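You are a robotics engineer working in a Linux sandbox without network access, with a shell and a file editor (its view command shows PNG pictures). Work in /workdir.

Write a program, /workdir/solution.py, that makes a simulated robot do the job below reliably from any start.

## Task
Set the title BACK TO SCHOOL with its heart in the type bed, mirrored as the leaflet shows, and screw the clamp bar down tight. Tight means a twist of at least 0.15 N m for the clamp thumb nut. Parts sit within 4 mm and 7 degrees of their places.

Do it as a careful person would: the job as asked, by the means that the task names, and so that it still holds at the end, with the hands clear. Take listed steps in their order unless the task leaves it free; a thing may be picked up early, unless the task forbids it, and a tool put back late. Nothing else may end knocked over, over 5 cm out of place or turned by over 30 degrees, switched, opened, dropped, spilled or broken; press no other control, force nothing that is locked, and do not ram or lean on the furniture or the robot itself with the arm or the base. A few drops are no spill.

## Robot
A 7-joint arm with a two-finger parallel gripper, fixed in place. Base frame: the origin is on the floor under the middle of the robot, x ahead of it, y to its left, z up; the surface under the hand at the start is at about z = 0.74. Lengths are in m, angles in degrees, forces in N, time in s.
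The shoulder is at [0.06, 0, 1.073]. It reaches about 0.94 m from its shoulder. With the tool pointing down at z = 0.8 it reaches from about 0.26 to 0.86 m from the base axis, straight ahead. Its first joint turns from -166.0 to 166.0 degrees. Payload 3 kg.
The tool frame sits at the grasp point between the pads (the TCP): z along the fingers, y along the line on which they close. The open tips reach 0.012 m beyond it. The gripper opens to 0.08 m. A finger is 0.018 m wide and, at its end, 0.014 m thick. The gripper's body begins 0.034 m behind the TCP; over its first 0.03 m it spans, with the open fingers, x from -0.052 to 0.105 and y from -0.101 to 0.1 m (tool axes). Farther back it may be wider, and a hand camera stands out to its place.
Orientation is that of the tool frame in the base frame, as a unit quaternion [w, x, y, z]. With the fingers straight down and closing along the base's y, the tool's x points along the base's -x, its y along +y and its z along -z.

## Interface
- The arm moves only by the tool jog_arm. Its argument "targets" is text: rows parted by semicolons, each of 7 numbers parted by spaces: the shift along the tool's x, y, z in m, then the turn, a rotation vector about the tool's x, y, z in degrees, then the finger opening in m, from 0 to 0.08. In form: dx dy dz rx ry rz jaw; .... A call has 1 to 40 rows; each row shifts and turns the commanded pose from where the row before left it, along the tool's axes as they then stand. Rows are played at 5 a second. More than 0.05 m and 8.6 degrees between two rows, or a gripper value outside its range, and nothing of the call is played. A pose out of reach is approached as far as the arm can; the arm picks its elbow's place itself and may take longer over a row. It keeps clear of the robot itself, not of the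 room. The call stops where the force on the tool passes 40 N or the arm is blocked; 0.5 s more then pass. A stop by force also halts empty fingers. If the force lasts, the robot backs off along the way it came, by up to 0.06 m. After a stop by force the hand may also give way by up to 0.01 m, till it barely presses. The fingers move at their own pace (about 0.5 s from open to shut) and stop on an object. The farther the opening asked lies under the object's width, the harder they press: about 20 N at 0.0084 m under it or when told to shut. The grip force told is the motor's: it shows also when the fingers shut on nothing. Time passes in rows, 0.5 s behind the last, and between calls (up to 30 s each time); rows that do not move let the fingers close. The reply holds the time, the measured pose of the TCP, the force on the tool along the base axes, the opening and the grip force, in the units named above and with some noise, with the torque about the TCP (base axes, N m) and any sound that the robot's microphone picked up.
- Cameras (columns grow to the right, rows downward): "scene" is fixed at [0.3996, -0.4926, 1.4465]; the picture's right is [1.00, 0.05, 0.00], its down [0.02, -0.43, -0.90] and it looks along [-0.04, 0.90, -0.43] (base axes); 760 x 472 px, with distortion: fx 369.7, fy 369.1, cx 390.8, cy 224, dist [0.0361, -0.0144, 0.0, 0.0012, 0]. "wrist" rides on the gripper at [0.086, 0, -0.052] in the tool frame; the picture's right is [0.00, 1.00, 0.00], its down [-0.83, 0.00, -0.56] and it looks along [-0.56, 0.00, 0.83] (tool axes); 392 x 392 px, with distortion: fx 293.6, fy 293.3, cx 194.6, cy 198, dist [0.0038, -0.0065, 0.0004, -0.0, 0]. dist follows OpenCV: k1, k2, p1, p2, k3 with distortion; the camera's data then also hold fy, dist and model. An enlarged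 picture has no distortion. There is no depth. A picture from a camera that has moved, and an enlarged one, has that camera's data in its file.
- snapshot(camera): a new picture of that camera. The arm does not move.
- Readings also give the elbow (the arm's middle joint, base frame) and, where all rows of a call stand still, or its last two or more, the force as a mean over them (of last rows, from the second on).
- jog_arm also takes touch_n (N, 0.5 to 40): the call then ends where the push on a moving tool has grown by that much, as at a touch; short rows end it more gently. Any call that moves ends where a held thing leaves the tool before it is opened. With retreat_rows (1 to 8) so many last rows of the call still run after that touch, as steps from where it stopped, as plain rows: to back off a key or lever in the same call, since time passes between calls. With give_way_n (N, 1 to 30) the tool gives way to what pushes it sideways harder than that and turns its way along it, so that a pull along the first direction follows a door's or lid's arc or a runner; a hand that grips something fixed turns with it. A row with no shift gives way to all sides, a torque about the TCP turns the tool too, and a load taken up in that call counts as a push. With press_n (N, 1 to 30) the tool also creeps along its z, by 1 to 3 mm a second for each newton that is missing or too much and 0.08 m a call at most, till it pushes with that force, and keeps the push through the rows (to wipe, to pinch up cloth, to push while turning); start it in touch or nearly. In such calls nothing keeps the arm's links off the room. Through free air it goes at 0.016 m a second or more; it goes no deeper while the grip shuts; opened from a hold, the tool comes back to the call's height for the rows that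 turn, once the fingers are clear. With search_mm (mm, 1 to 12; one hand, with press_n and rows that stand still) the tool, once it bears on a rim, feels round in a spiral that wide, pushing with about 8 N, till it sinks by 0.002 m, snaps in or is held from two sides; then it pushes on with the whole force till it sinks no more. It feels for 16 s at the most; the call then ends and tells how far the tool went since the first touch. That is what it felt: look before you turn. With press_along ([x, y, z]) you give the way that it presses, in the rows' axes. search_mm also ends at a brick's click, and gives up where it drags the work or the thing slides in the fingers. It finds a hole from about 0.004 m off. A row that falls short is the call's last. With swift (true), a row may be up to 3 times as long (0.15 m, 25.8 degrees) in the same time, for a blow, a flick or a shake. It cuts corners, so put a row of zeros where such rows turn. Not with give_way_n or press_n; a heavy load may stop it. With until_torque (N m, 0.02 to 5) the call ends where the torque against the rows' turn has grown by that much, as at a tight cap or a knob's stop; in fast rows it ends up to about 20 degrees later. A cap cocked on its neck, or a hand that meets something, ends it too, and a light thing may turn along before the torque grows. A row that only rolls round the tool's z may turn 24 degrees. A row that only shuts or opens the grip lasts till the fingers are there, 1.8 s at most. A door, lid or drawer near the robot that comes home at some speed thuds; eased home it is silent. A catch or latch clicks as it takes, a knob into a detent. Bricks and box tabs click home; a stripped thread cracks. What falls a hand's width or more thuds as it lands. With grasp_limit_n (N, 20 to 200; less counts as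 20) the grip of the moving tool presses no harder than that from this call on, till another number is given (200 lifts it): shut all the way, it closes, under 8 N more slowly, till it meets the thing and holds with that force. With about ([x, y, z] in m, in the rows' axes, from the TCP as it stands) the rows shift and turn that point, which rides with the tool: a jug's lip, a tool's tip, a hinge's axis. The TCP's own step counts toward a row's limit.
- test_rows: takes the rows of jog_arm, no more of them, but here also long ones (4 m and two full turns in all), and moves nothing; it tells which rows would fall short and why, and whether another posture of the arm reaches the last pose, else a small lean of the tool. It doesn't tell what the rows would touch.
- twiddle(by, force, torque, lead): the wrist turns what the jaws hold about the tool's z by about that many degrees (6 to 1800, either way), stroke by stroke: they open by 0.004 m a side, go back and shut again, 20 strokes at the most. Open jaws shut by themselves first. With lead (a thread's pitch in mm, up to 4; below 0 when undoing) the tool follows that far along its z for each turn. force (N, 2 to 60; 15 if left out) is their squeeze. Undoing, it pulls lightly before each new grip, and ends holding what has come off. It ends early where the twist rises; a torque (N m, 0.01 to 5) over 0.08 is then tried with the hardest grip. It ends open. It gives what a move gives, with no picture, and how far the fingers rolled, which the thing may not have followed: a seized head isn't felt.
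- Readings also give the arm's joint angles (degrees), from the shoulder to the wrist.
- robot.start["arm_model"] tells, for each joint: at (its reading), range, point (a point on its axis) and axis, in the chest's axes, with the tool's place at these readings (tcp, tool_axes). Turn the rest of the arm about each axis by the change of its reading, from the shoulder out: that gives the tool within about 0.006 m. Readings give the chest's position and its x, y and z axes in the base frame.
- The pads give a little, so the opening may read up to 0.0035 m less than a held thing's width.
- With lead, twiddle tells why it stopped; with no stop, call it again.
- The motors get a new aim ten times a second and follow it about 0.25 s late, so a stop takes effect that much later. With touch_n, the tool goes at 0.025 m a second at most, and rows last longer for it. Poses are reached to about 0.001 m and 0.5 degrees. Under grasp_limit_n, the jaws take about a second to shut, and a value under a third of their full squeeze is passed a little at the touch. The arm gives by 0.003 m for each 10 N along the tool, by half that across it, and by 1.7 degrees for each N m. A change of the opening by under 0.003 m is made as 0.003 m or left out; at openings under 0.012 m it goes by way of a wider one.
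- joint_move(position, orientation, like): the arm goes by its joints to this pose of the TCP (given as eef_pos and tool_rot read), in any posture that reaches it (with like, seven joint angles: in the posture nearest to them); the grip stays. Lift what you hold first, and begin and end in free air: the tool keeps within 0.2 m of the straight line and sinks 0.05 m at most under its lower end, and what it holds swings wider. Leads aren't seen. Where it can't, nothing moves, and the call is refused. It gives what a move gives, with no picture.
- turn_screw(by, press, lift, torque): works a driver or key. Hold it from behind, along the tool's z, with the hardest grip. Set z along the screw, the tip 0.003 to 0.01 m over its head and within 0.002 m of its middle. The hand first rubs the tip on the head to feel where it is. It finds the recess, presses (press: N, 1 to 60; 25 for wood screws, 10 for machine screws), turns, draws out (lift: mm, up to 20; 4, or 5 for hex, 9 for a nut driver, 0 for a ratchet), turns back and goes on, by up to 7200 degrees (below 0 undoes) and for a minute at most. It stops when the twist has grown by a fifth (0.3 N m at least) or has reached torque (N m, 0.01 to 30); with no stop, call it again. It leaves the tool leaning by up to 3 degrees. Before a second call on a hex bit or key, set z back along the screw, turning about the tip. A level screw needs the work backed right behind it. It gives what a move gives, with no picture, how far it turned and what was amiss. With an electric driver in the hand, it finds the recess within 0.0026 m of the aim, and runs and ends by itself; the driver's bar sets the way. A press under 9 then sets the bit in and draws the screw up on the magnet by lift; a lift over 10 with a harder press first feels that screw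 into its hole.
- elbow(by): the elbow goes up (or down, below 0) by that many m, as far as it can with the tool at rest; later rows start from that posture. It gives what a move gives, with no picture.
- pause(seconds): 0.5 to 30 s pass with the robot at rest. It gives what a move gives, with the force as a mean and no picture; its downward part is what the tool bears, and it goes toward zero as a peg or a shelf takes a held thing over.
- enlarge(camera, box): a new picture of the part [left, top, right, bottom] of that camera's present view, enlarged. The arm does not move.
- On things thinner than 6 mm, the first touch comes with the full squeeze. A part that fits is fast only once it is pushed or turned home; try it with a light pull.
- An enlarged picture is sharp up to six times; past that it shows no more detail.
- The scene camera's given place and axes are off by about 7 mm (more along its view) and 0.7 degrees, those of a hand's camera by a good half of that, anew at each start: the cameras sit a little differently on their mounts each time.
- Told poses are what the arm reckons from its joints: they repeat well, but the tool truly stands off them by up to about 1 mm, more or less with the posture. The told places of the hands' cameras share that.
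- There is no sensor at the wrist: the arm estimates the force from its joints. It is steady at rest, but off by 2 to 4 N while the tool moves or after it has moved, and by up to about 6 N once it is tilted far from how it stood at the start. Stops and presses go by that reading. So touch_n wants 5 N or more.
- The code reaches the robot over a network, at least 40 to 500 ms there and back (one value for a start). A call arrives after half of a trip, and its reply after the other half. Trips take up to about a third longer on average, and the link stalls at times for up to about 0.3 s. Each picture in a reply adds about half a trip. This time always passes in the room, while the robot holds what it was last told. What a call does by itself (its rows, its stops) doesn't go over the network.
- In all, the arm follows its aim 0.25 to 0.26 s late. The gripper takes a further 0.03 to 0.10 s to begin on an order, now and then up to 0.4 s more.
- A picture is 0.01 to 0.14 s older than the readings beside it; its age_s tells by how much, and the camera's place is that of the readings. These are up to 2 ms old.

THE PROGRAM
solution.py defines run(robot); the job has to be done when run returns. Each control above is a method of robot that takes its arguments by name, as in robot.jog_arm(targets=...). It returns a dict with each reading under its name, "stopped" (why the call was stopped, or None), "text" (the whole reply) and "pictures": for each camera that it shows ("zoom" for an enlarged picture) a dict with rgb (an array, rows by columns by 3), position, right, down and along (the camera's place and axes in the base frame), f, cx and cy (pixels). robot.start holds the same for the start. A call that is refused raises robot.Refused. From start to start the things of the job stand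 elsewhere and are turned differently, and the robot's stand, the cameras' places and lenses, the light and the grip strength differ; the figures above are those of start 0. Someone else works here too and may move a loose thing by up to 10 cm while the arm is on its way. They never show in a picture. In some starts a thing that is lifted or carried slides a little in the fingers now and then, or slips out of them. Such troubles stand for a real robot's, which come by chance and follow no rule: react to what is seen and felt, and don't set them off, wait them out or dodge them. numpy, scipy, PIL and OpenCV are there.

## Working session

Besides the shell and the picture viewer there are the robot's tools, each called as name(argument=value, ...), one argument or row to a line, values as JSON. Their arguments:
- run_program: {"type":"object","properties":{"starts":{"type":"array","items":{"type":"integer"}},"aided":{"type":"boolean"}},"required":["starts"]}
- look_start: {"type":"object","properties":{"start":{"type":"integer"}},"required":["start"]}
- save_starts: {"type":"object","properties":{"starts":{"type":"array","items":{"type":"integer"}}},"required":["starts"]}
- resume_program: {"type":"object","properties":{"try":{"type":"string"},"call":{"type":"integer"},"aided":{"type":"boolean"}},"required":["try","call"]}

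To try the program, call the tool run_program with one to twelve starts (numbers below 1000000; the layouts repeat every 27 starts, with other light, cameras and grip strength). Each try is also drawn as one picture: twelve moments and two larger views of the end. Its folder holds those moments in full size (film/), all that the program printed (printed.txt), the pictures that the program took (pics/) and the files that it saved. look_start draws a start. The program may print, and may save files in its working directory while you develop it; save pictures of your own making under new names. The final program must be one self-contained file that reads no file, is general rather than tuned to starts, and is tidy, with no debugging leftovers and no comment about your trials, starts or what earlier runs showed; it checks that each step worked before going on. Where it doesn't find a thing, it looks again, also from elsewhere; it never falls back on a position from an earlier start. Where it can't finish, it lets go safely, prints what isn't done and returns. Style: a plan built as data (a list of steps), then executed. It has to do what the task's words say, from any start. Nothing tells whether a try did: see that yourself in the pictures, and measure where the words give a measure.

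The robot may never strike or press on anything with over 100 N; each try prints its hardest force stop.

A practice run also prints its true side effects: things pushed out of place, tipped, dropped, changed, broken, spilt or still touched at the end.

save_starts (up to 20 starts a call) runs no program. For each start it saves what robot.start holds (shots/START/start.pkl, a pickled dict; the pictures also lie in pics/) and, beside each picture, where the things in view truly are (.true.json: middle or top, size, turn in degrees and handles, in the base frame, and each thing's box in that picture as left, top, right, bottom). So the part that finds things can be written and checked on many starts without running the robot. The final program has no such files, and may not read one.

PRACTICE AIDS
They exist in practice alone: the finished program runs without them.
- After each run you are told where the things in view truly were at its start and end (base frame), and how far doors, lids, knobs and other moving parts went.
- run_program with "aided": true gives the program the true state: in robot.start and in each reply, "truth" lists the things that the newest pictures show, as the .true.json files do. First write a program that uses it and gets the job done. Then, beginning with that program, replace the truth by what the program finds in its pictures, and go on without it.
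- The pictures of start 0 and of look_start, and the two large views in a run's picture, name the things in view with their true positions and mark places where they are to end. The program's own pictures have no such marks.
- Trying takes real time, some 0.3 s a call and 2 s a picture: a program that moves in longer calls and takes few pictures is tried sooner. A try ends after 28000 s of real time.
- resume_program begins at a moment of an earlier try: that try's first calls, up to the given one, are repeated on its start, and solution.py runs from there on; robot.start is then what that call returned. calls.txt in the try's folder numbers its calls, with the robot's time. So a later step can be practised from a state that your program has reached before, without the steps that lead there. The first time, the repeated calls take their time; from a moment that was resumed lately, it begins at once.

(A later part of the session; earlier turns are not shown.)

run_program(
  starts=[17,24,0],
  aided=true,
)

```text
start 17: the program ran to its end; ended at 794 s after 525 calls; force stops 2, the hardest at 47 N; side effects: none; picture: runs/021_start17/film.png
truly, at the start (base frame, m): steel type bed middle [0.575, -0.05, 0.761], turned -90.0 degrees; letter b type block middle [0.689, 0.118, 0.758], turned -25.0 degrees; letter a type block middle [0.641, -0.455, 0.75], turned -79.0 degrees; letter c type block middle [0.653, -0.242, 0.758], turned -173.0 degrees; letter k type block middle [0.596, 0.228, 0.758], turned -105.0 degrees; heart type block middle [0.506, -0.268, 0.758], turned -84.0 degrees; letter t type block middle [0.483, -0.402, 0.754], turned 30.0 degrees; letter o type block middle [0.51, 0.267, 0.758], turned -29.0 degrees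; letter s type block middle [0.775, -0.197, 0.758], turned 104.0 degrees; letter c type block middle [0.62, 0.187, 0.758], turned 121.0 degrees; letter h type block middle [0.56, -0.212, 0.758], turned 82.0 degrees; letter o type block middle [0.457, 0.082, 0.752], turned -60.0 degrees; letter o type block middle [0.434, -0.153, 0.752], turned -4.0 degrees; letter l type block middle [0.63, 0.142, 0.758], turned 67.0 degrees; black clamp bar middle [0.689, -0.083, 0.756], turned 104.0 degrees; clamp thumb nut middle [0.774, 0.036, 0.751], turned 144.0 degrees
truly, at the end (base frame, m): steel type bed middle [0.575, -0.05, 0.761], turned -90.0 degrees; letter b type block middle [0.597, -0.11, 0.769], turned -90.0 degrees; letter a type block middle [0.597, -0.091, 0.769], turned -90.0 degrees; letter c type block middle [0.596, -0.072, 0.769], turned -90.0 degrees; letter k type block middle [0.596, -0.052, 0.769], turned -90.0 degrees; heart type block middle [0.596, -0.031, 0.769], turned -90.0 degrees; letter t type block middle [0.597, -0.01, 0.769], turned -90.0 degrees; letter o type block middle [0.554, -0.023, 0.769], turned -90.0 degrees; letter s type block middle [0.554, -0.097, 0.769], turned -90.0 degrees; letter c type block middle [0.554, -0.08, 0.769], turned -90.0 degrees; letter h type block middle [0.554, -0.062, 0.769], turned -90.0 degrees; letter o type block middle [0.554, -0.042, 0.769], turned -90.0 degrees; letter o type block middle [0.597, 0.009, 0.769], turned -90.0 degrees; letter l type block middle [0.554, -0.004, 0.769], turned -91.0 degrees; black clamp bar middle [0.576, -0.05, 0.769], turned -90.0 degrees; clamp thumb nut middle [0.774, 0.036, 0.751], turned 144.0 degrees
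set O in the long pocket: the O does not stand in its place
set S in the short pocket: the S does not stand in its place
set O in the short pocket: the arm was stopped (stopped in row 3: the held thing left the tool; the commanded pose is now the measured one)
set L in the short pocket: the L does not stand in its place
start the right nut: there is no room or reach to take the nut
start the right nut: there is no room or reach to take the nut
start the right nut: there is no room or reach to take the nut
start the right nut: there is no room or reach to take the nut
start the right nut: there is no room or reach to take the nut
start the right nut: there is no room or reach to take the nut
Not done: start the right nut; tighten the right nut; start the left nut; tighten the left nut; inspect the work

start 24: the program ran to its end; ended at 604 s after 385 calls; force stops 0; side effects: none; picture: runs/021_start24/film.png
truly, at the start (base frame, m): steel type bed middle [0.663, 0.263, 0.761], turned 75.0 degrees; letter b type block middle [0.723, 0.428, 0.758], turned -124.0 degrees; letter a type block middle [0.66, -0.122, 0.758], turned 92.0 degrees; letter c type block middle [0.842, 0.086, 0.758], turned 21.0 degrees; letter k type block middle [0.585, 0.537, 0.755], turned -108.0 degrees; heart type block middle [0.616, -0.155, 0.751], turned 95.0 degrees; letter t type block middle [0.592, 0.099, 0.756], turned -52.0 degrees; letter o type block middle [0.584, 0.441, 0.755], turned -47.0 degrees; letter s type block middle [0.839, 0.165, 0.758], turned 119.0 degrees; letter c type block middle [0.583, 0.581, 0.754], turned -149.0 degrees; letter h type block middle [0.756, -0.1, 0.758], turned -43.0 degrees; letter o type block middle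 [0.689, 0.481, 0.758], turned 28.0 degrees; letter o type block middle [0.76, -0.038, 0.758], turned -168.0 degrees; letter l type block middle [0.809, 0.397, 0.758], turned -91.0 degrees; black clamp bar middle [0.855, 0.32, 0.752], turned 87.0 degrees; clamp thumb nut middle [0.811, 0.235, 0.751], turned 65.0 degrees
truly, at the end (base frame, m): steel type bed middle [0.663, 0.263, 0.761], turned 75.0 degrees; letter b type block middle [0.658, 0.326, 0.769], turned 75.0 degrees; letter a type block middle [0.653, 0.308, 0.769], turned 75.0 degrees; letter c type block middle [0.649, 0.29, 0.769], turned 75.0 degrees; letter k type block middle [0.643, 0.272, 0.769], turned 75.0 degrees; heart type block middle [0.638, 0.252, 0.769], turned 75.0 degrees; letter t type block middle [0.633, 0.233, 0.769], turned 75.0 degrees; letter o type block middle [0.52, 0.504, 0.752], turned -67.0 degrees; letter s type block middle [0.839, 0.165, 0.758], turned 119.0 degrees; letter c type block middle [0.582, 0.581, 0.754], turned -149.0 degrees; letter h type block middle [0.756, -0.1, 0.758], turned -43.0 degrees; letter o type block middle [0.628, 0.214, 0.769], turned 75.0 degrees; letter o type block middle [0.76, -0.038, 0.758], turned -168.0 degrees; letter l type block middle [0.809, 0.397, 0.758], turned -91.0 degrees; black clamp bar middle [0.855, 0.32, 0.752], turned 87.0 degrees; clamp thumb nut middle [0.811, 0.235, 0.751], turned 65.0 degrees
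set O in the long pocket: the O does not stand in its place
set O in the long pocket: the O does not stand in its place
set O in the long pocket: the O does not stand in its place
set O in the long pocket: the O does not stand in its place
set O in the long pocket: the O does not stand in its place
set O in the long pocket: the O does not stand in its place
Not done: set O in the long pocket; set S in the short pocket; set C in the short pocket; set H in the short pocket; set O in the short pocket; set O in the short pocket; set L in the short pocket; proofread the title; lay the clamp bar on; start the right nut; tighten the right nut; start the left nut; tighten the left nut; inspect the work

start 0: the program ran to its end; ended at 706 s after 459 calls; force stops 0; side effects: none; picture: runs/021_start0/film.png
truly, at the start (base frame, m): steel type bed middle [0.53, 0.512, 0.761], turned 141.0 degrees; letter b type block middle [0.576, 0.704, 0.758], turned -39.0 degrees; letter a type block middle [0.687, 0.339, 0.758], turned 135.0 degrees; letter c type block middle [0.639, 0.552, 0.758], turned 180.0 degrees; letter k type block middle [0.301, 0.663, 0.758], turned 76.0 degrees; heart type block middle [0.49, 0.336, 0.752], turned -177.0 degrees; letter t type block middle [0.793, 0.359, 0.758], turned -100.0 degrees; letter o type block middle [0.168, 0.643, 0.752], turned -169.0 degrees; letter s type block middle [0.709, 0.415, 0.758], turned -25.0 degrees; letter c type block middle [0.397, 0.605, 0.758], turned -179.0 degrees; letter h type block middle [0.809, 0.273, 0.758], turned 29.0 degrees; letter o type block middle [0.25, 0.588, 0.752], turned -145.0 degrees; letter o type block middle [0.702, 0.097, 0.752], turned -143.0 degrees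; letter l type block middle [0.583, 0.58, 0.758], turned -122.0 degrees; black clamp bar middle [0.678, 0.588, 0.752], turned 136.0 degrees; clamp thumb nut middle [0.542, 0.622, 0.751], turned 139.0 degrees
truly, at the end (base frame, m): steel type bed middle [0.53, 0.512, 0.761], turned 141.0 degrees; letter b type block middle [0.471, 0.534, 0.769], turned 141.0 degrees; letter a type block middle [0.485, 0.521, 0.769], turned 141.0 degrees; letter c type block middle [0.52, 0.548, 0.769], turned 141.0 degrees; letter k type block middle [0.514, 0.498, 0.769], turned 141.0 degrees; heart type block middle [0.53, 0.485, 0.769], turned 141.0 degrees; letter t type block middle [0.545, 0.472, 0.769], turned 140.0 degrees; letter o type block middle [0.549, 0.523, 0.769], turned 141.0 degrees; letter s type block middle [0.507, 0.558, 0.769], turned 141.0 degrees; letter c type block middle [0.499, 0.509, 0.769], turned 141.0 degrees; letter h type block middle [0.534, 0.536, 0.769], turned 141.0 degrees; letter o type block middle [0.561, 0.459, 0.769], turned -39.0 degrees; letter o type block middle [0.564, 0.511, 0.769], turned -39.0 degrees; letter l type block middle [0.579, 0.499, 0.769], turned 139.0 degrees; black clamp bar middle [0.678, 0.588, 0.752], turned 136.0 degrees; clamp thumb nut middle [0.542, 0.622, 0.751], turned 139.0 degrees
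set O in the long pocket: the O does not stand in its place
set O in the long pocket: the O does not stand in its place
set O in the long pocket: the O does not stand in its place
lay the clamp bar on: there is no room or reach to take the bar
lay the clamp bar on: there is no room or reach to take the bar
lay the clamp bar on: there is no room or reach to take the bar
lay the clamp bar on: there is no room or reach to take the bar
lay the clamp bar on: there is no room or reach to take the bar
lay the clamp bar on: there is no room or reach to take the bar
Not done: lay the clamp bar on; start the right nut; tighten the right nut; start the left nut; tighten the left nut; inspect the work
```

```bash
cd /workdir; for s in 17 24 0; do echo "-- $s"; grep "=====" runs/021_start$s/notes.txt | tail -1; grep -B9 "does not stand" runs/021_start$s/notes.txt | grep -e " bed " -e placed -e lower -e "in hand" | cut -c1-110 | head -14; done; grep -B4 -A2 "passed its limit" runs/021_start17/notes.txt | cut -c1-150; sed -n '/===== 18/,$p' runs/021_start17/notes.txt | cut -c1-170 | head -20;  sed -n '/===== 17/,$p' runs/021_start0/notes.txt | cut -c1-170 | head -24
```

```text
-- 17
#523 ===== 24 None robot 780s real 744s
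#228 bed [ 0.14 -0.19 -0.32 -0.01  0.05 -0.05] 0.7385
#229 in hand [ 0.19  0.04 -0.66  0.21 -1.01 -0.01] 0.6822 0.023
#233 lower 0.7 [ 0.17  0.06  1.21 -0.07 -0.24 -0.27] [-0.4, 0.8, 0.2]
#237 placed O [-6.92  0.79  4.97  0.37  3.82 -0.63] 0.7222
#288 bed [-0.15 -0.06  0.44 -0.01  0.04  0.16] 0.856
#289 in hand [ 1.06  0.07 -0.52  0.23 -1.23 -0.  ] 0.7043 0.023
#292 lower 0.7 [-0.65  0.28  1.13 -0.18  0.08 -0.1 ] [0.8, 0.4, 0.4]
#297 placed S [-8.03  0.89  5.32  1.93  7.38  1.21] 0.6649
#449 lower 0.7 [ 0.04 -0.07  0.75  0.24 -0.15 -0.23] [0.1, -0.9, 0.4]
#453 placed L [-4.75  0.2   0.53  0.38  4.39 -0.62] 0.7735
-- 24
#383 ===== 24 None robot 600s real 541s
#272 in hand [ 0.49 -0.02 -0.77  0.01  0.3   0.39] 0.6932 0.0232
#279 lower 0.7 [ 0.28  0.49  0.53  0.24 -0.25  0.31] [1.0, -2.8, 1.4]
#283 placed O [-5.38  0.29  2.93 -0.93  4.29 -0.17] 0.7754
#295 bed [ 0.08  0.51  0.12  0.05 -0.01 -0.03] 0.8056
#296 in hand [-0.02 -0.09 -0.45 -0.16  0.24 -0.05] 0.6936 0.0235
#299 lower 0.7 [-0.81 -0.07  0.8   0.17 -0.2  -0.11] [0.9, -0.9, 1.0]
#303 placed O [-4.52  0.02  1.5   0.29  1.78  0.94] 0.8318
#315 bed [-0.2  -0.24  0.14  0.03 -0.03  0.01] 0.8153
#316 in hand [-1.09 -0.05 -0.34  0.    2.43  0.22] 0.7184 0.0235
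#318 lower 0.7 [ 0.08  0.26  0.56  0.08  0.17 -0.09] [1.1, -1.1, 1.4]
#322 placed O [-4.87  0.47  1.82  0.24  3.    0.04] 0.8003
#334 bed [ 0.06 -0.14  0.34  0.04 -0.06 -0.  ] 0.8128
#335 in hand [ 0.21 -0.05 -1.08 -0.01  0.52 -0.09] 0.7084 0.0232
#337 lower 0.7 [ 0.18  0.09  0.63  0.12 -0.03  0.01] [0.9, -0.7, 1.7]
-- 0
#457 ===== 24 None robot 696s real 605s
#233 bed [ 1.44  0.84  0.23  0.03 -0.05  0.27] 0.822
#234 in hand [ 0.58  0.03 -0.54  0.15 -0.81 -0.  ] 0.7637 0.0234
#238 lower 0.7 [ 0.07 -0.07  0.31  0.19  0.04 -0.06] [0.3, -0.3, 2.8]
#242 placed O [-8.22  0.23  5.18  0.26  4.1   0.64] 0.7067
#254 bed [-0.08 -0.25 -0.11  0.02 -0.04 -0.16] 0.8147
#255 in hand [ 0.41  0.03 -1.11  0.28  0.82  0.03] 0.7686 0.0234
#259 lower 0.7 [-0.07 -0.04  1.31  0.3  -0.13  0.02] [-0.2, 0.1, 1.1]
#263 placed O [-7.43  0.29  4.46  1.09  3.84  2.22] 0.7315
#275 bed [-0.02  0.27  0.16  0.03 -0.04  0.01] 0.8338
#276 in hand [-0.5  -0.13 -0.21 -0.38  1.43 -0.35] 0.755 0.0234
#279 lower 0.7 [-0.23  0.1   0.92  0.06  0.05 -0.11] [-1.0, 0.2, 3.1]
#283 placed O [-5.45  0.11  1.97 -0.19  2.9   0.38] 0.7861
#495 in hand [-0.39  0.37 -3.52  1.39 -1.93 -0.12] 0.8542 0.0154
#497 settle 0 [ 0.17 -0.86  0.74  0.26  0.1  -0.11] 3.076
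#498 settle 1 [ 0.24 -0.34 -0.15 -0.23 -0.07 -0.02] 0.8452
#499 lower 10.42 [-0.35  0.38 10.23 -0.15 -0.01  0.02] [2.2, 0.2, 0.8]
#500 stopped: stopped in row 2: the force on the tool passed its limit at 47 N (the readings are from after the stop); the commanded pose is now the m
#503 bar [ 3.63 -0.27  3.64  3.14  1.13 17.92] 0.6732
#509 search bow: [0.2829, 0.012, 1.3108]
--
chest position: [-0.0003, 0.0001, 1.0728]
chest axes: [[1.0, 0.0, 0.0003], [0.0, 1.0, 0.0], [-0.0003, 0.0, 1.0]]
stops so far: 1, the hardest at 47 N
#513 bar [ 1.18 -1.52 24.83  0.19  0.45  4.49] 0.6959
#519 stopped: stopped in row 3: the force on the tool passed its limit at 40 N (the readings are from after the stop); the commanded pose is now the m
#519 search 0.0, -0.0001]
chest position: [0.0, 0.0001, 1.0728]
chest axes: [[1.0, 0.0, 0.0], [0.0, 1.0, 0.0], [0.0, 0.0, 1.0]]
stops so far: 2, the hardest at 47 N
stopped in row 3: the force on the tool passed its limit at 40 N (the readings are from after the stop); the commanded pose is now the measured one
#523 bar [ 0.2   0.81  0.62  0.19  2.52 -0.28] 0.7328
#523 ===== 19 start the right nut robot 780s real 734s
#483 ===== 18 lay the clamp bar on robot 698s real 628s
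#484 grasp True [22.  0. 18.] [ 0.03  0.02 -1.  ] 0.028 0.5463
#486 examine bar@[689.4 -83.8 756.8] yaw 104.5 tilt 2.7 m 0.81 [-0.65  0.24  1.94 -0.88 -0.19  0.33]
#487 grasp True [22.  0. 18.] [ 0.03  0.04 -1.  ] 0.028 0.5431
#490 shut 0.0154 0.016 40.5 [-0.81  0.36  0.71  0.12  0.05  0.01]
#494 bed [ 0.35 -0.25  0.07 -0.    0.    0.08] 0.8486
#495 in hand [-0.39  0.37 -3.52  1.39 -1.93 -0.12] 0.8542 0.0154
#497 settle 0 [ 0.17 -0.86  0.74  0.26  0.1  -0.11] 3.076
#498 settle 1 [ 0.24 -0.34 -0.15 -0.23 -0.07 -0.02] 0.8452
#499 lower 10.42 [-0.35  0.38 10.23 -0.15 -0.01  0.02] [2.2, 0.2, 0.8]
#500 stopped: stopped in row 2: the force on the tool passed its limit at 47 N (the readings are from after the stop); the commanded pose is now the measured one
#503 bar [ 3.63 -0.27  3.64  3.14  1.13 17.92] 0.6732
#509 search bow: [0.2829, 0.012, 1.3108]
joints allow a turn about the tool's z of: [270.0, -140.0]
the tool went since the first touch: [-0.0024, 0.001, -0.0001]
chest position: [-0.0003, 0.0001, 1.0728]
chest axes: [[1.0, 0.0, 0.0003], [0.0, 1.0, 0.0], [-0.0003, 0.0, 1.0]]
stops so far: 1, the hardest at 47 N
#513 bar [ 1.18 -1.52 24.83  0.19  0.45  4.49] 0.6959
#519 stopped: stopped in row 3: the force on the tool passed its limit at 40 N (the readings are from after the stop); the commanded pose is now the measured one
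#447 ===== 17 proofread the title robot 687s real 591s
#450 steel bed [0.7] bed@[530.7 511.9 758.9] yaw 141.1 tilt 1.2 m 0.70
#453 study bed@[530.6 511.8 760.5] yaw 140.8 tilt 0.3 m 0.81 [-0.14  0.02  1.65 -0.53  0.72 -0.27]
#454 placed B [-1.11  1.31  2.7   1.15  1.18  0.06] 0.8395
#454 placed A [ 0.09  1.04  1.18 -0.   -0.61  0.18] 0.8373
#454 placed C [ 0.45  0.54  0.85 -0.93 -1.05  0.53] 0.8486
#455 placed K [ 0.35  0.53  0.61 -0.79 -0.68  0.03] 0.8412
#455 placed heart [-0.43  0.35  0.17 -0.8   1.54 -0.41] 0.8607
#455 placed T [-0.77 -0.25 -1.13 -1.01  1.14 -0.08] 0.8147
#455 placed O [-1.92  0.27  0.01 -1.04  0.67  0.13] 0.8334
#456 placed S [ 0.39 -1.3  -0.63 -1.3  -0.75  0.11] 0.834
#456 placed C [ 0.67 -1.01 -0.6  -1.12 -1.49  0.72] 0.8529
#456 placed H [ 0.16 -0.73 -0.78 -1.41 -0.52 -0.04] 0.8539
#457 placed O [ 0.33 -0.4   0.12 -1.59 -1.04  0.91] 0.8396
#457 placed O [-0.5  -0.45 -0.49 -1.62  0.57  0.28] 0.8335
#457 placed L [-1.94  0.8   0.69 -0.35  0.21 -1.13] 0.831
#457 ===== 18 lay the clamp bar on robot 696s real 601s
#457 PRINT lay the clamp bar on: there is no room or reach to take the bar
#457 PRINT lay the clamp bar on: there is no room or reach to take the bar
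#457 PRINT lay the clamp bar on: there is no room or reach to take the bar
#457 PRINT lay the clamp bar on: there is no room or reach to take the bar
#457 PRINT lay the clamp bar on: there is no room or reach to take the bar
#457 PRINT lay the clamp bar on: there is no room or reach to take the bar
#457 PRINT Not done: lay the clamp bar on; start the right nut; tighten the right nut; start the left nut; tighten the left nut; inspect the work
```

```bash
cd /workdir && ls && wc -l src/*.py && cat src/00_head.py src/10_parts.py src/20_geometry.py
```

```text
build.py
dev
mont.py
pics
runs
shots
solution.py
src
start0
tab.py
tab2.py
v
   32 src/00_head.py
   68 src/10_parts.py
  131 src/20_geometry.py
  170 src/30_vision.py
  207 src/40_shapes.py
  197 src/45_finding.py
  176 src/50_arm.py
  162 src/55_bench.py
  221 src/60_looking.py
  201 src/70_handling.py
  184 src/80_job.py
   54 src/90_plan.py
 1803 total
"""Sets BACK (heart) TO / SCHOOL, mirrored, in the type bed, lays the clamp bar on and screws it down."""

import copy
import itertools
from dataclasses import dataclass

import cv2
import numpy as np
from numpy.linalg import inv, norm
from scipy.ndimage import gaussian_filter1d, maximum_filter1d
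from scipy.spatial.transform import Rotation

MM = 0.001
X, Y, Z = np.eye(3)

CAMERA_MOUNT = np.array([[0, -0.826797, -0.5625, 0.08635],
                         [1, 0, 0, 0],
                         [0, -0.5625, 0.826797, -0.0519],
                         [0, 0, 0, 1]])


CAMERA_SLANT = 34.2
SHOULDER = np.array([0.06, 0.0, 1.073])
WRIST_BEHIND, WRIST_ASIDE = 0.207, 0.088
ROLL_MIDDLE = -45.0
NEAREST, LONGEST_STRETCH = 0.33, 0.716
PITCH_RANGE = (-25, 45)
JAW_OPEN, JAW_LOOKING = 0.08, 0.07
STROKE = 66.0
TABLE = 0.74


# --------------------------------------------------------------------------------------
# The kit and the hand (lengths in mm; a part's frame lies in the middle of its underside)
# --------------------------------------------------------------------------------------

# The raised, mirrored letters as seen from above: outlines and holes, in tenths of a mm.
GLYPHS = {
    "A": "-26,100 -76,-62 -90,-62 -90,-100 -18,-100 -18,-62 -36,-62 -28,-36 28,-36 36,-62 18,-62 18,-100 "
         "90,-100 90,-62 76,-62 26,100 | 0,56 17,1 -17,1",
    "B": "70,100 -20,100 -38,95 -50,86 -61,72 -68,51 -68,31 -64,15 -54,1 -63,-12 -68,-24 -70,-39 -68,-56 "
         "-61,-75 -51,-87 -38,-96 -20,-100 70,-100 70,-62 52,-62 52,62 70,62 | 14,-18 14,-62 -16,-62 -24,-58 "
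         "-29,-50 -30,-36 -25,-24 -15,-18 | 14,62 14,20 -13,20 -23,25 -28,34 -28,46 -23,56 -13,62",
    "C": "0,100 -24,98 -34,92 -48,81 -72,80 -72,37 -39,37 -22,55 -9,59 0,59 10,55 27,39 33,26 37,3 34,-22 "
         "26,-41 11,-55 -2,-59 -17,-57 -30,-47 -41,-30 -75,-43 -66,-65 -51,-83 -29,-96 -9,-100 8,-99 23,-95 "
         "38,-85 50,-74 68,-42 75,-8 74,15 64,52 42,81 17,97",
    "H": "-87,100 -87,62 -71,62 -71,-62 -87,-62 -87,-100 -19,-100 -19,-62 -35,-62 -35,-14 35,-14 35,-62 "
         "19,-62 19,-100 88,-100 88,-62 71,-62 71,62 88,62 88,100 19,100 19,62 35,62 35,22 -35,22 -35,62 "
         "-19,62 -19,100",
    "K": "-85,100 -85,62 -73,62 -17,4 -71,-62 -85,-62 -85,-100 -26,-100 -26,-62 29,3 29,-62 11,-62 11,-100 "
         "85,-100 85,-62 67,-62 67,62 85,62 85,100 11,100 11,62 29,62 29,8 -26,62 -26,100",
    "L": "68,100 -5,100 -5,62 13,62 13,-62 -30,-62 -30,-25 -67,-25 -67,-100 68,-100 68,-62 50,-62 50,62 68,62",
    "O": "0,100 25,95 48,81 67,59 78,31 83,0 78,-31 67,-59 48,-81 25,-95 0,-100 -25,-95 -48,-81 -67,-59 "
         "-78,-31 -82,0 -78,31 -67,59 -48,81 -25,95 | 0,60 17,55 31,42 40,23 43,0 40,-23 31,-42 17,-55 0,-60 "
         "-17,-55 -31,-42 -40,-23 -43,0 -40,23 -31,42 -17,55",
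    "S": "-8,100 -25,96 -43,83 -53,68 -65,68 -65,29 -25,29 -23,41 -19,50 -12,56 -2,60 11,58 20,47 20,39 10,29 "
         "-37,11 -51,0 -58,-11 -62,-22 -63,-45 -60,-62 -55,-73 -43,-86 -23,-97 -4,-100 23,-95 42,-82 53,-67 "
         "65,-67 65,-28 25,-28 22,-44 13,-57 4,-61 -7,-60 -17,-55 -21,-48 -22,-38 -17,-30 -9,-25 28,-11 46,1 "
         "53,10 59,24 61,53 53,76 39,90 16,99",
    "T": "80,100 -80,100 -80,38 -42,38 -42,62 -20,62 -20,-62 -38,-62 -38,-100 38,-100 38,-62 20,-62 20,62 "
         "42,62 42,38 80,38",
    "heart": "0,51 -9,66 -20,74 -33,79 -49,80 -62,78 -78,69 -91,53 -95,37 -93,23 -86,9 -76,-3 -22,-49 -11,-61 "
             "0,-80 11,-61 22,-49 76,-3 86,9 93,23 95,37 91,53 78,69 62,78 49,80 33,79 20,74 9,66",
    "E": "73,100 -72,100 -72,31 -33,31 -33,62 12,62 12,20 -23,20 -23,-19 12,-19 12,-62 -33,-62 -33,-29 "
         "-72,-29 -72,-100 73,-100 73,-62 54,-62 54,62 73,62",
    "N": "93,100 35,100 -36,-26 -36,62 -23,62 -23,100 -92,100 -92,62 -77,62 -77,-100 -35,-100 36,26 36,-62 "
         "23,-62 23,-100 93,-100 93,-62 77,-62 77,62 93,62",
}
SIDE_BEARING = 1.25
FOOT_HALF, FOOT_TOP, BODY_HALF, BODY_TOP, GLYPH_TOP = 15.0, 5.0, 12.0, 21.0, 23.0

BED_HALF, BED_TOP, POCKET_FLOOR, POCKET_HALF = (125.0, 46.0), 16.5, 11.5, 15.5
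POCKETS = {"long": (21.0, 68.0), "short": (-21.0, 55.0)}  # y of the middle line, half the length
ROW_SLACK = 3.0
STUD_X, STUD_RADIUS, STUD_TIP, STUD_TOP = 106.0, 3.0, 2.0, 30.0
BAR_HALF, TAB_TOP, BACK_HALF, BAR_TOP, HOLE_RADIUS = (120.0, 8.0), 4.0, 86.0, 13.0, 3.5
MAT_HALF, MAT_TOP = (380.0, 160.0), 6.0
THREAD_PITCH, THREAD_LENGTH = 1.0, 6.0
NUT_RADIUS, NUT_FACE, NUT_BORE, NUT_TOP = 11.0, 10.0, 3.28, 11.0

FINGERTIP = 12.0
# Edges of a fingertip that the hand camera sees; y counts outward from the pad.
FINGER_LINES = [((8.53, 9.40, 9.80), (8.41, 9.43, -3.85)), ((7.98, 13.95, 10.28), (8.53, 9.40, 9.80)),
                ((8.53, 9.40, 9.80), (8.66, 0.81, 9.31)), ((8.57, 8.03, -5.77), (-9.28, 7.96, -5.87)),
                ((-8.56, 7.59, -5.79), (-8.71, -0.01, -5.51)), ((8.42, 14.31, 8.39), (8.44, 14.39, -5.79)),
                ((-9.28, 7.96, -5.87), (-10.18, 14.02, -16.40))]
FINGER_BOXES = [((-9, 0, -6), (9, 14.4, FINGERTIP)), ((-11.5, 7.5, -19), (11.5, 22, -6)),
                ((-11.5, 12, -34), (11.5, 28, -19))]
HAND_BOXES = [((-20, -101, -100), (20, 101, -34)), ((-52, -17, -92), (-20, 17, -43)),
              ((20, -15, -100), (107, 15, -58)), ((76, -15, -58), (100, 15, -44)),
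              ((-60, -60, -260), (60, 60, -100))]

# Around the mat, in its frame (m): where parts may lie, and what the hand keeps out of (origin, lean, box).
WORK_AREA = ((-0.56, -0.44), (0.56, 0.18))
KEEP_OUT = {"leaflet": ((0, 0.18, 0), -27, (-0.27, 0, 0), (0.25, 0.1, 0.33)),
            "tray": ((0.48, 0, 0), 0, (0, -0.16, 0), (0.3, 0.16, 0.09)),
            "back wall": ((0, 0.36, 0), 0, (-1, 0, 0), (1, 0.1, 1)),
            "side wall": ((-0.66, 0, 0), 0, (-0.1, -1, 0), (0, 1, 1))}


# --------------------------------------------------------------------------------------
# Poses (4 x 4 matrices) and boxes
# --------------------------------------------------------------------------------------


def pose_of(position=(0, 0, 0), rotation=None):
    pose = np.eye(4)
    pose[:3, 3] = position
    if rotation is not None:
        pose[:3, :3] = rotation
    return pose


def turn(axis, degrees):
    return Rotation.from_rotvec(np.radians(degrees) * np.asarray(axis, float)).as_matrix()


def from_twist(twist):
    return pose_of(twist[:3], Rotation.from_rotvec(twist[3:]).as_matrix())


def to_twist(pose):
    return np.r_[pose[:3, 3], Rotation.from_matrix(pose[:3, :3]).as_rotvec()]


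def apply(pose, points):
    return np.asarray(points, float) @ pose[:3, :3].T + pose[:3, 3]


def shifted(pose, shift):
    return pose_of(shift) @ pose


def unit(vectors):
    return vectors / np.maximum(norm(vectors, axis=-1, keepdims=True), 1e-12)


def heading(vector):
    return np.degrees(np.arctan2(vector[1], vector[0]))


def wrap(angle, period=360.0):
    return (angle + period / 2) % period - period / 2


def angle_between(a, b):
    return np.degrees(np.arctan2(norm(np.cross(a, b)), np.dot(a, b)))


def swing(a, b):
    """The shortest rotation that takes direction a to direction b."""
    return turn(unit(np.cross(a, b)), angle_between(a, b))


def levelled(pose, within):
    """The pose set upright if it leans by less than so many degrees."""
    if angle_between(pose[:3, 2], Z) > within:
        return pose
    return pose_of(pose[:3, 3], swing(pose[:3, 2], Z) @ pose[:3, :3])


def box_edges(low, high):
    """The twelve edges of a box, each with the normals of the two faces that meet there."""
    bounds, axes = np.array([low, high], float), np.eye(3)
    for along, i, j in itertools.product(range(3), (0, 1), (0, 1)):
        a, b = (along + 1) % 3, (along + 2) % 3
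        ends = bounds.copy()
        ends[:, a], ends[:, b] = bounds[i, a], bounds[j, b]
        yield ends, axes[a] * (2 * i - 1), axes[b] * (2 * j - 1)


def box_corners(low, high):
    return np.array(list(itertools.product(*zip(low, high))), float)


def box_distance(points, low, high):
    return norm(np.maximum(0, np.maximum(np.subtract(low, points), np.subtract(points, high))), axis=-1)


def behind_box(points, eye, low, high):
    """Tells for each point whether the box hides it from the eye."""
    way = eye - points
    way = np.where(np.abs(way) < 1e-9, 1e-9, way)
    a, b = (np.asarray(low) - points) / way, (np.asarray(high) - points) / way
    return np.maximum(np.minimum(a, b).max(1), 0) < np.minimum(np.maximum(a, b).min(1), 1)


def along_lines(lines, spacing, trim=0.0):
    """Sample points on straight lines, and the direction of the line at each."""
    points, tangents = [np.zeros((0, 3))], [np.zeros((0, 3))]
    for a, b in np.asarray(lines, float):
        length, way = norm(b - a), unit(b - a)
        count = max(1, round((length - 2 * trim) / spacing))
        at = trim + (np.arange(count) + 0.5) / count * (length - 2 * trim)
        points.append(a + at[:, None] * way)
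        tangents.append(np.tile(way, (count, 1)))
    return np.vstack(points), np.vstack(tangents)


def along_circle(centre, radius, count):
    angle = np.linspace(0, 2 * np.pi, count, endpoint=False)
    outward = np.c_[np.cos(angle), np.sin(angle), np.zeros(count)]
    return centre + radius * outward, np.cross(Z, outward)


def joined(*samples):
    return np.vstack([s[0] for s in samples]), np.vstack([s[1] for s in samples])


def box_gaps(first, second):
    """How far each box (pose, low, high) of one list is at least from each of another; below 0 they overlap."""
    def unpack(boxes):
        poses, lows, highs = (np.array(column) for column in zip(*boxes))
        axes = poses[:, :3, :3].transpose(0, 2, 1)
        return poses[:, :3, 3] + np.einsum("nk,nki->ni", (lows + highs) / 2, axes), axes, (highs - lows) / 2

    (centre_a, axes_a, half_a), (centre_b, axes_b, half_b) = unpack(first), unpack(second)
    apart = centre_b[None] - centre_a[:, None]
    gaps = norm(apart, axis=2) - norm(half_a, axis=1)[:, None] - norm(half_b, axis=1)
    i, j = np.nonzero(gaps < 0.04)
    crosses = np.cross(axes_a[i, :, None], axes_b[j, None]).reshape(-1, 9, 3)
    ways = np.concatenate([axes_a[i], axes_b[j], unit(crosses + 1e-6 * Z)], axis=1)
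    spans = np.concatenate([axes_a[i] * half_a[i, :, None], axes_b[j] * half_b[j, :, None]], axis=1)
    reach = np.abs(ways @ spans.transpose(0, 2, 1)).sum(2)
    gaps[i, j] = (np.abs(np.einsum("nwi,ni->nw", ways, apart[i, j])) - reach).max(1)
    return gaps


HALF_TURN = pose_of(rotation=turn(Z, 180))
```

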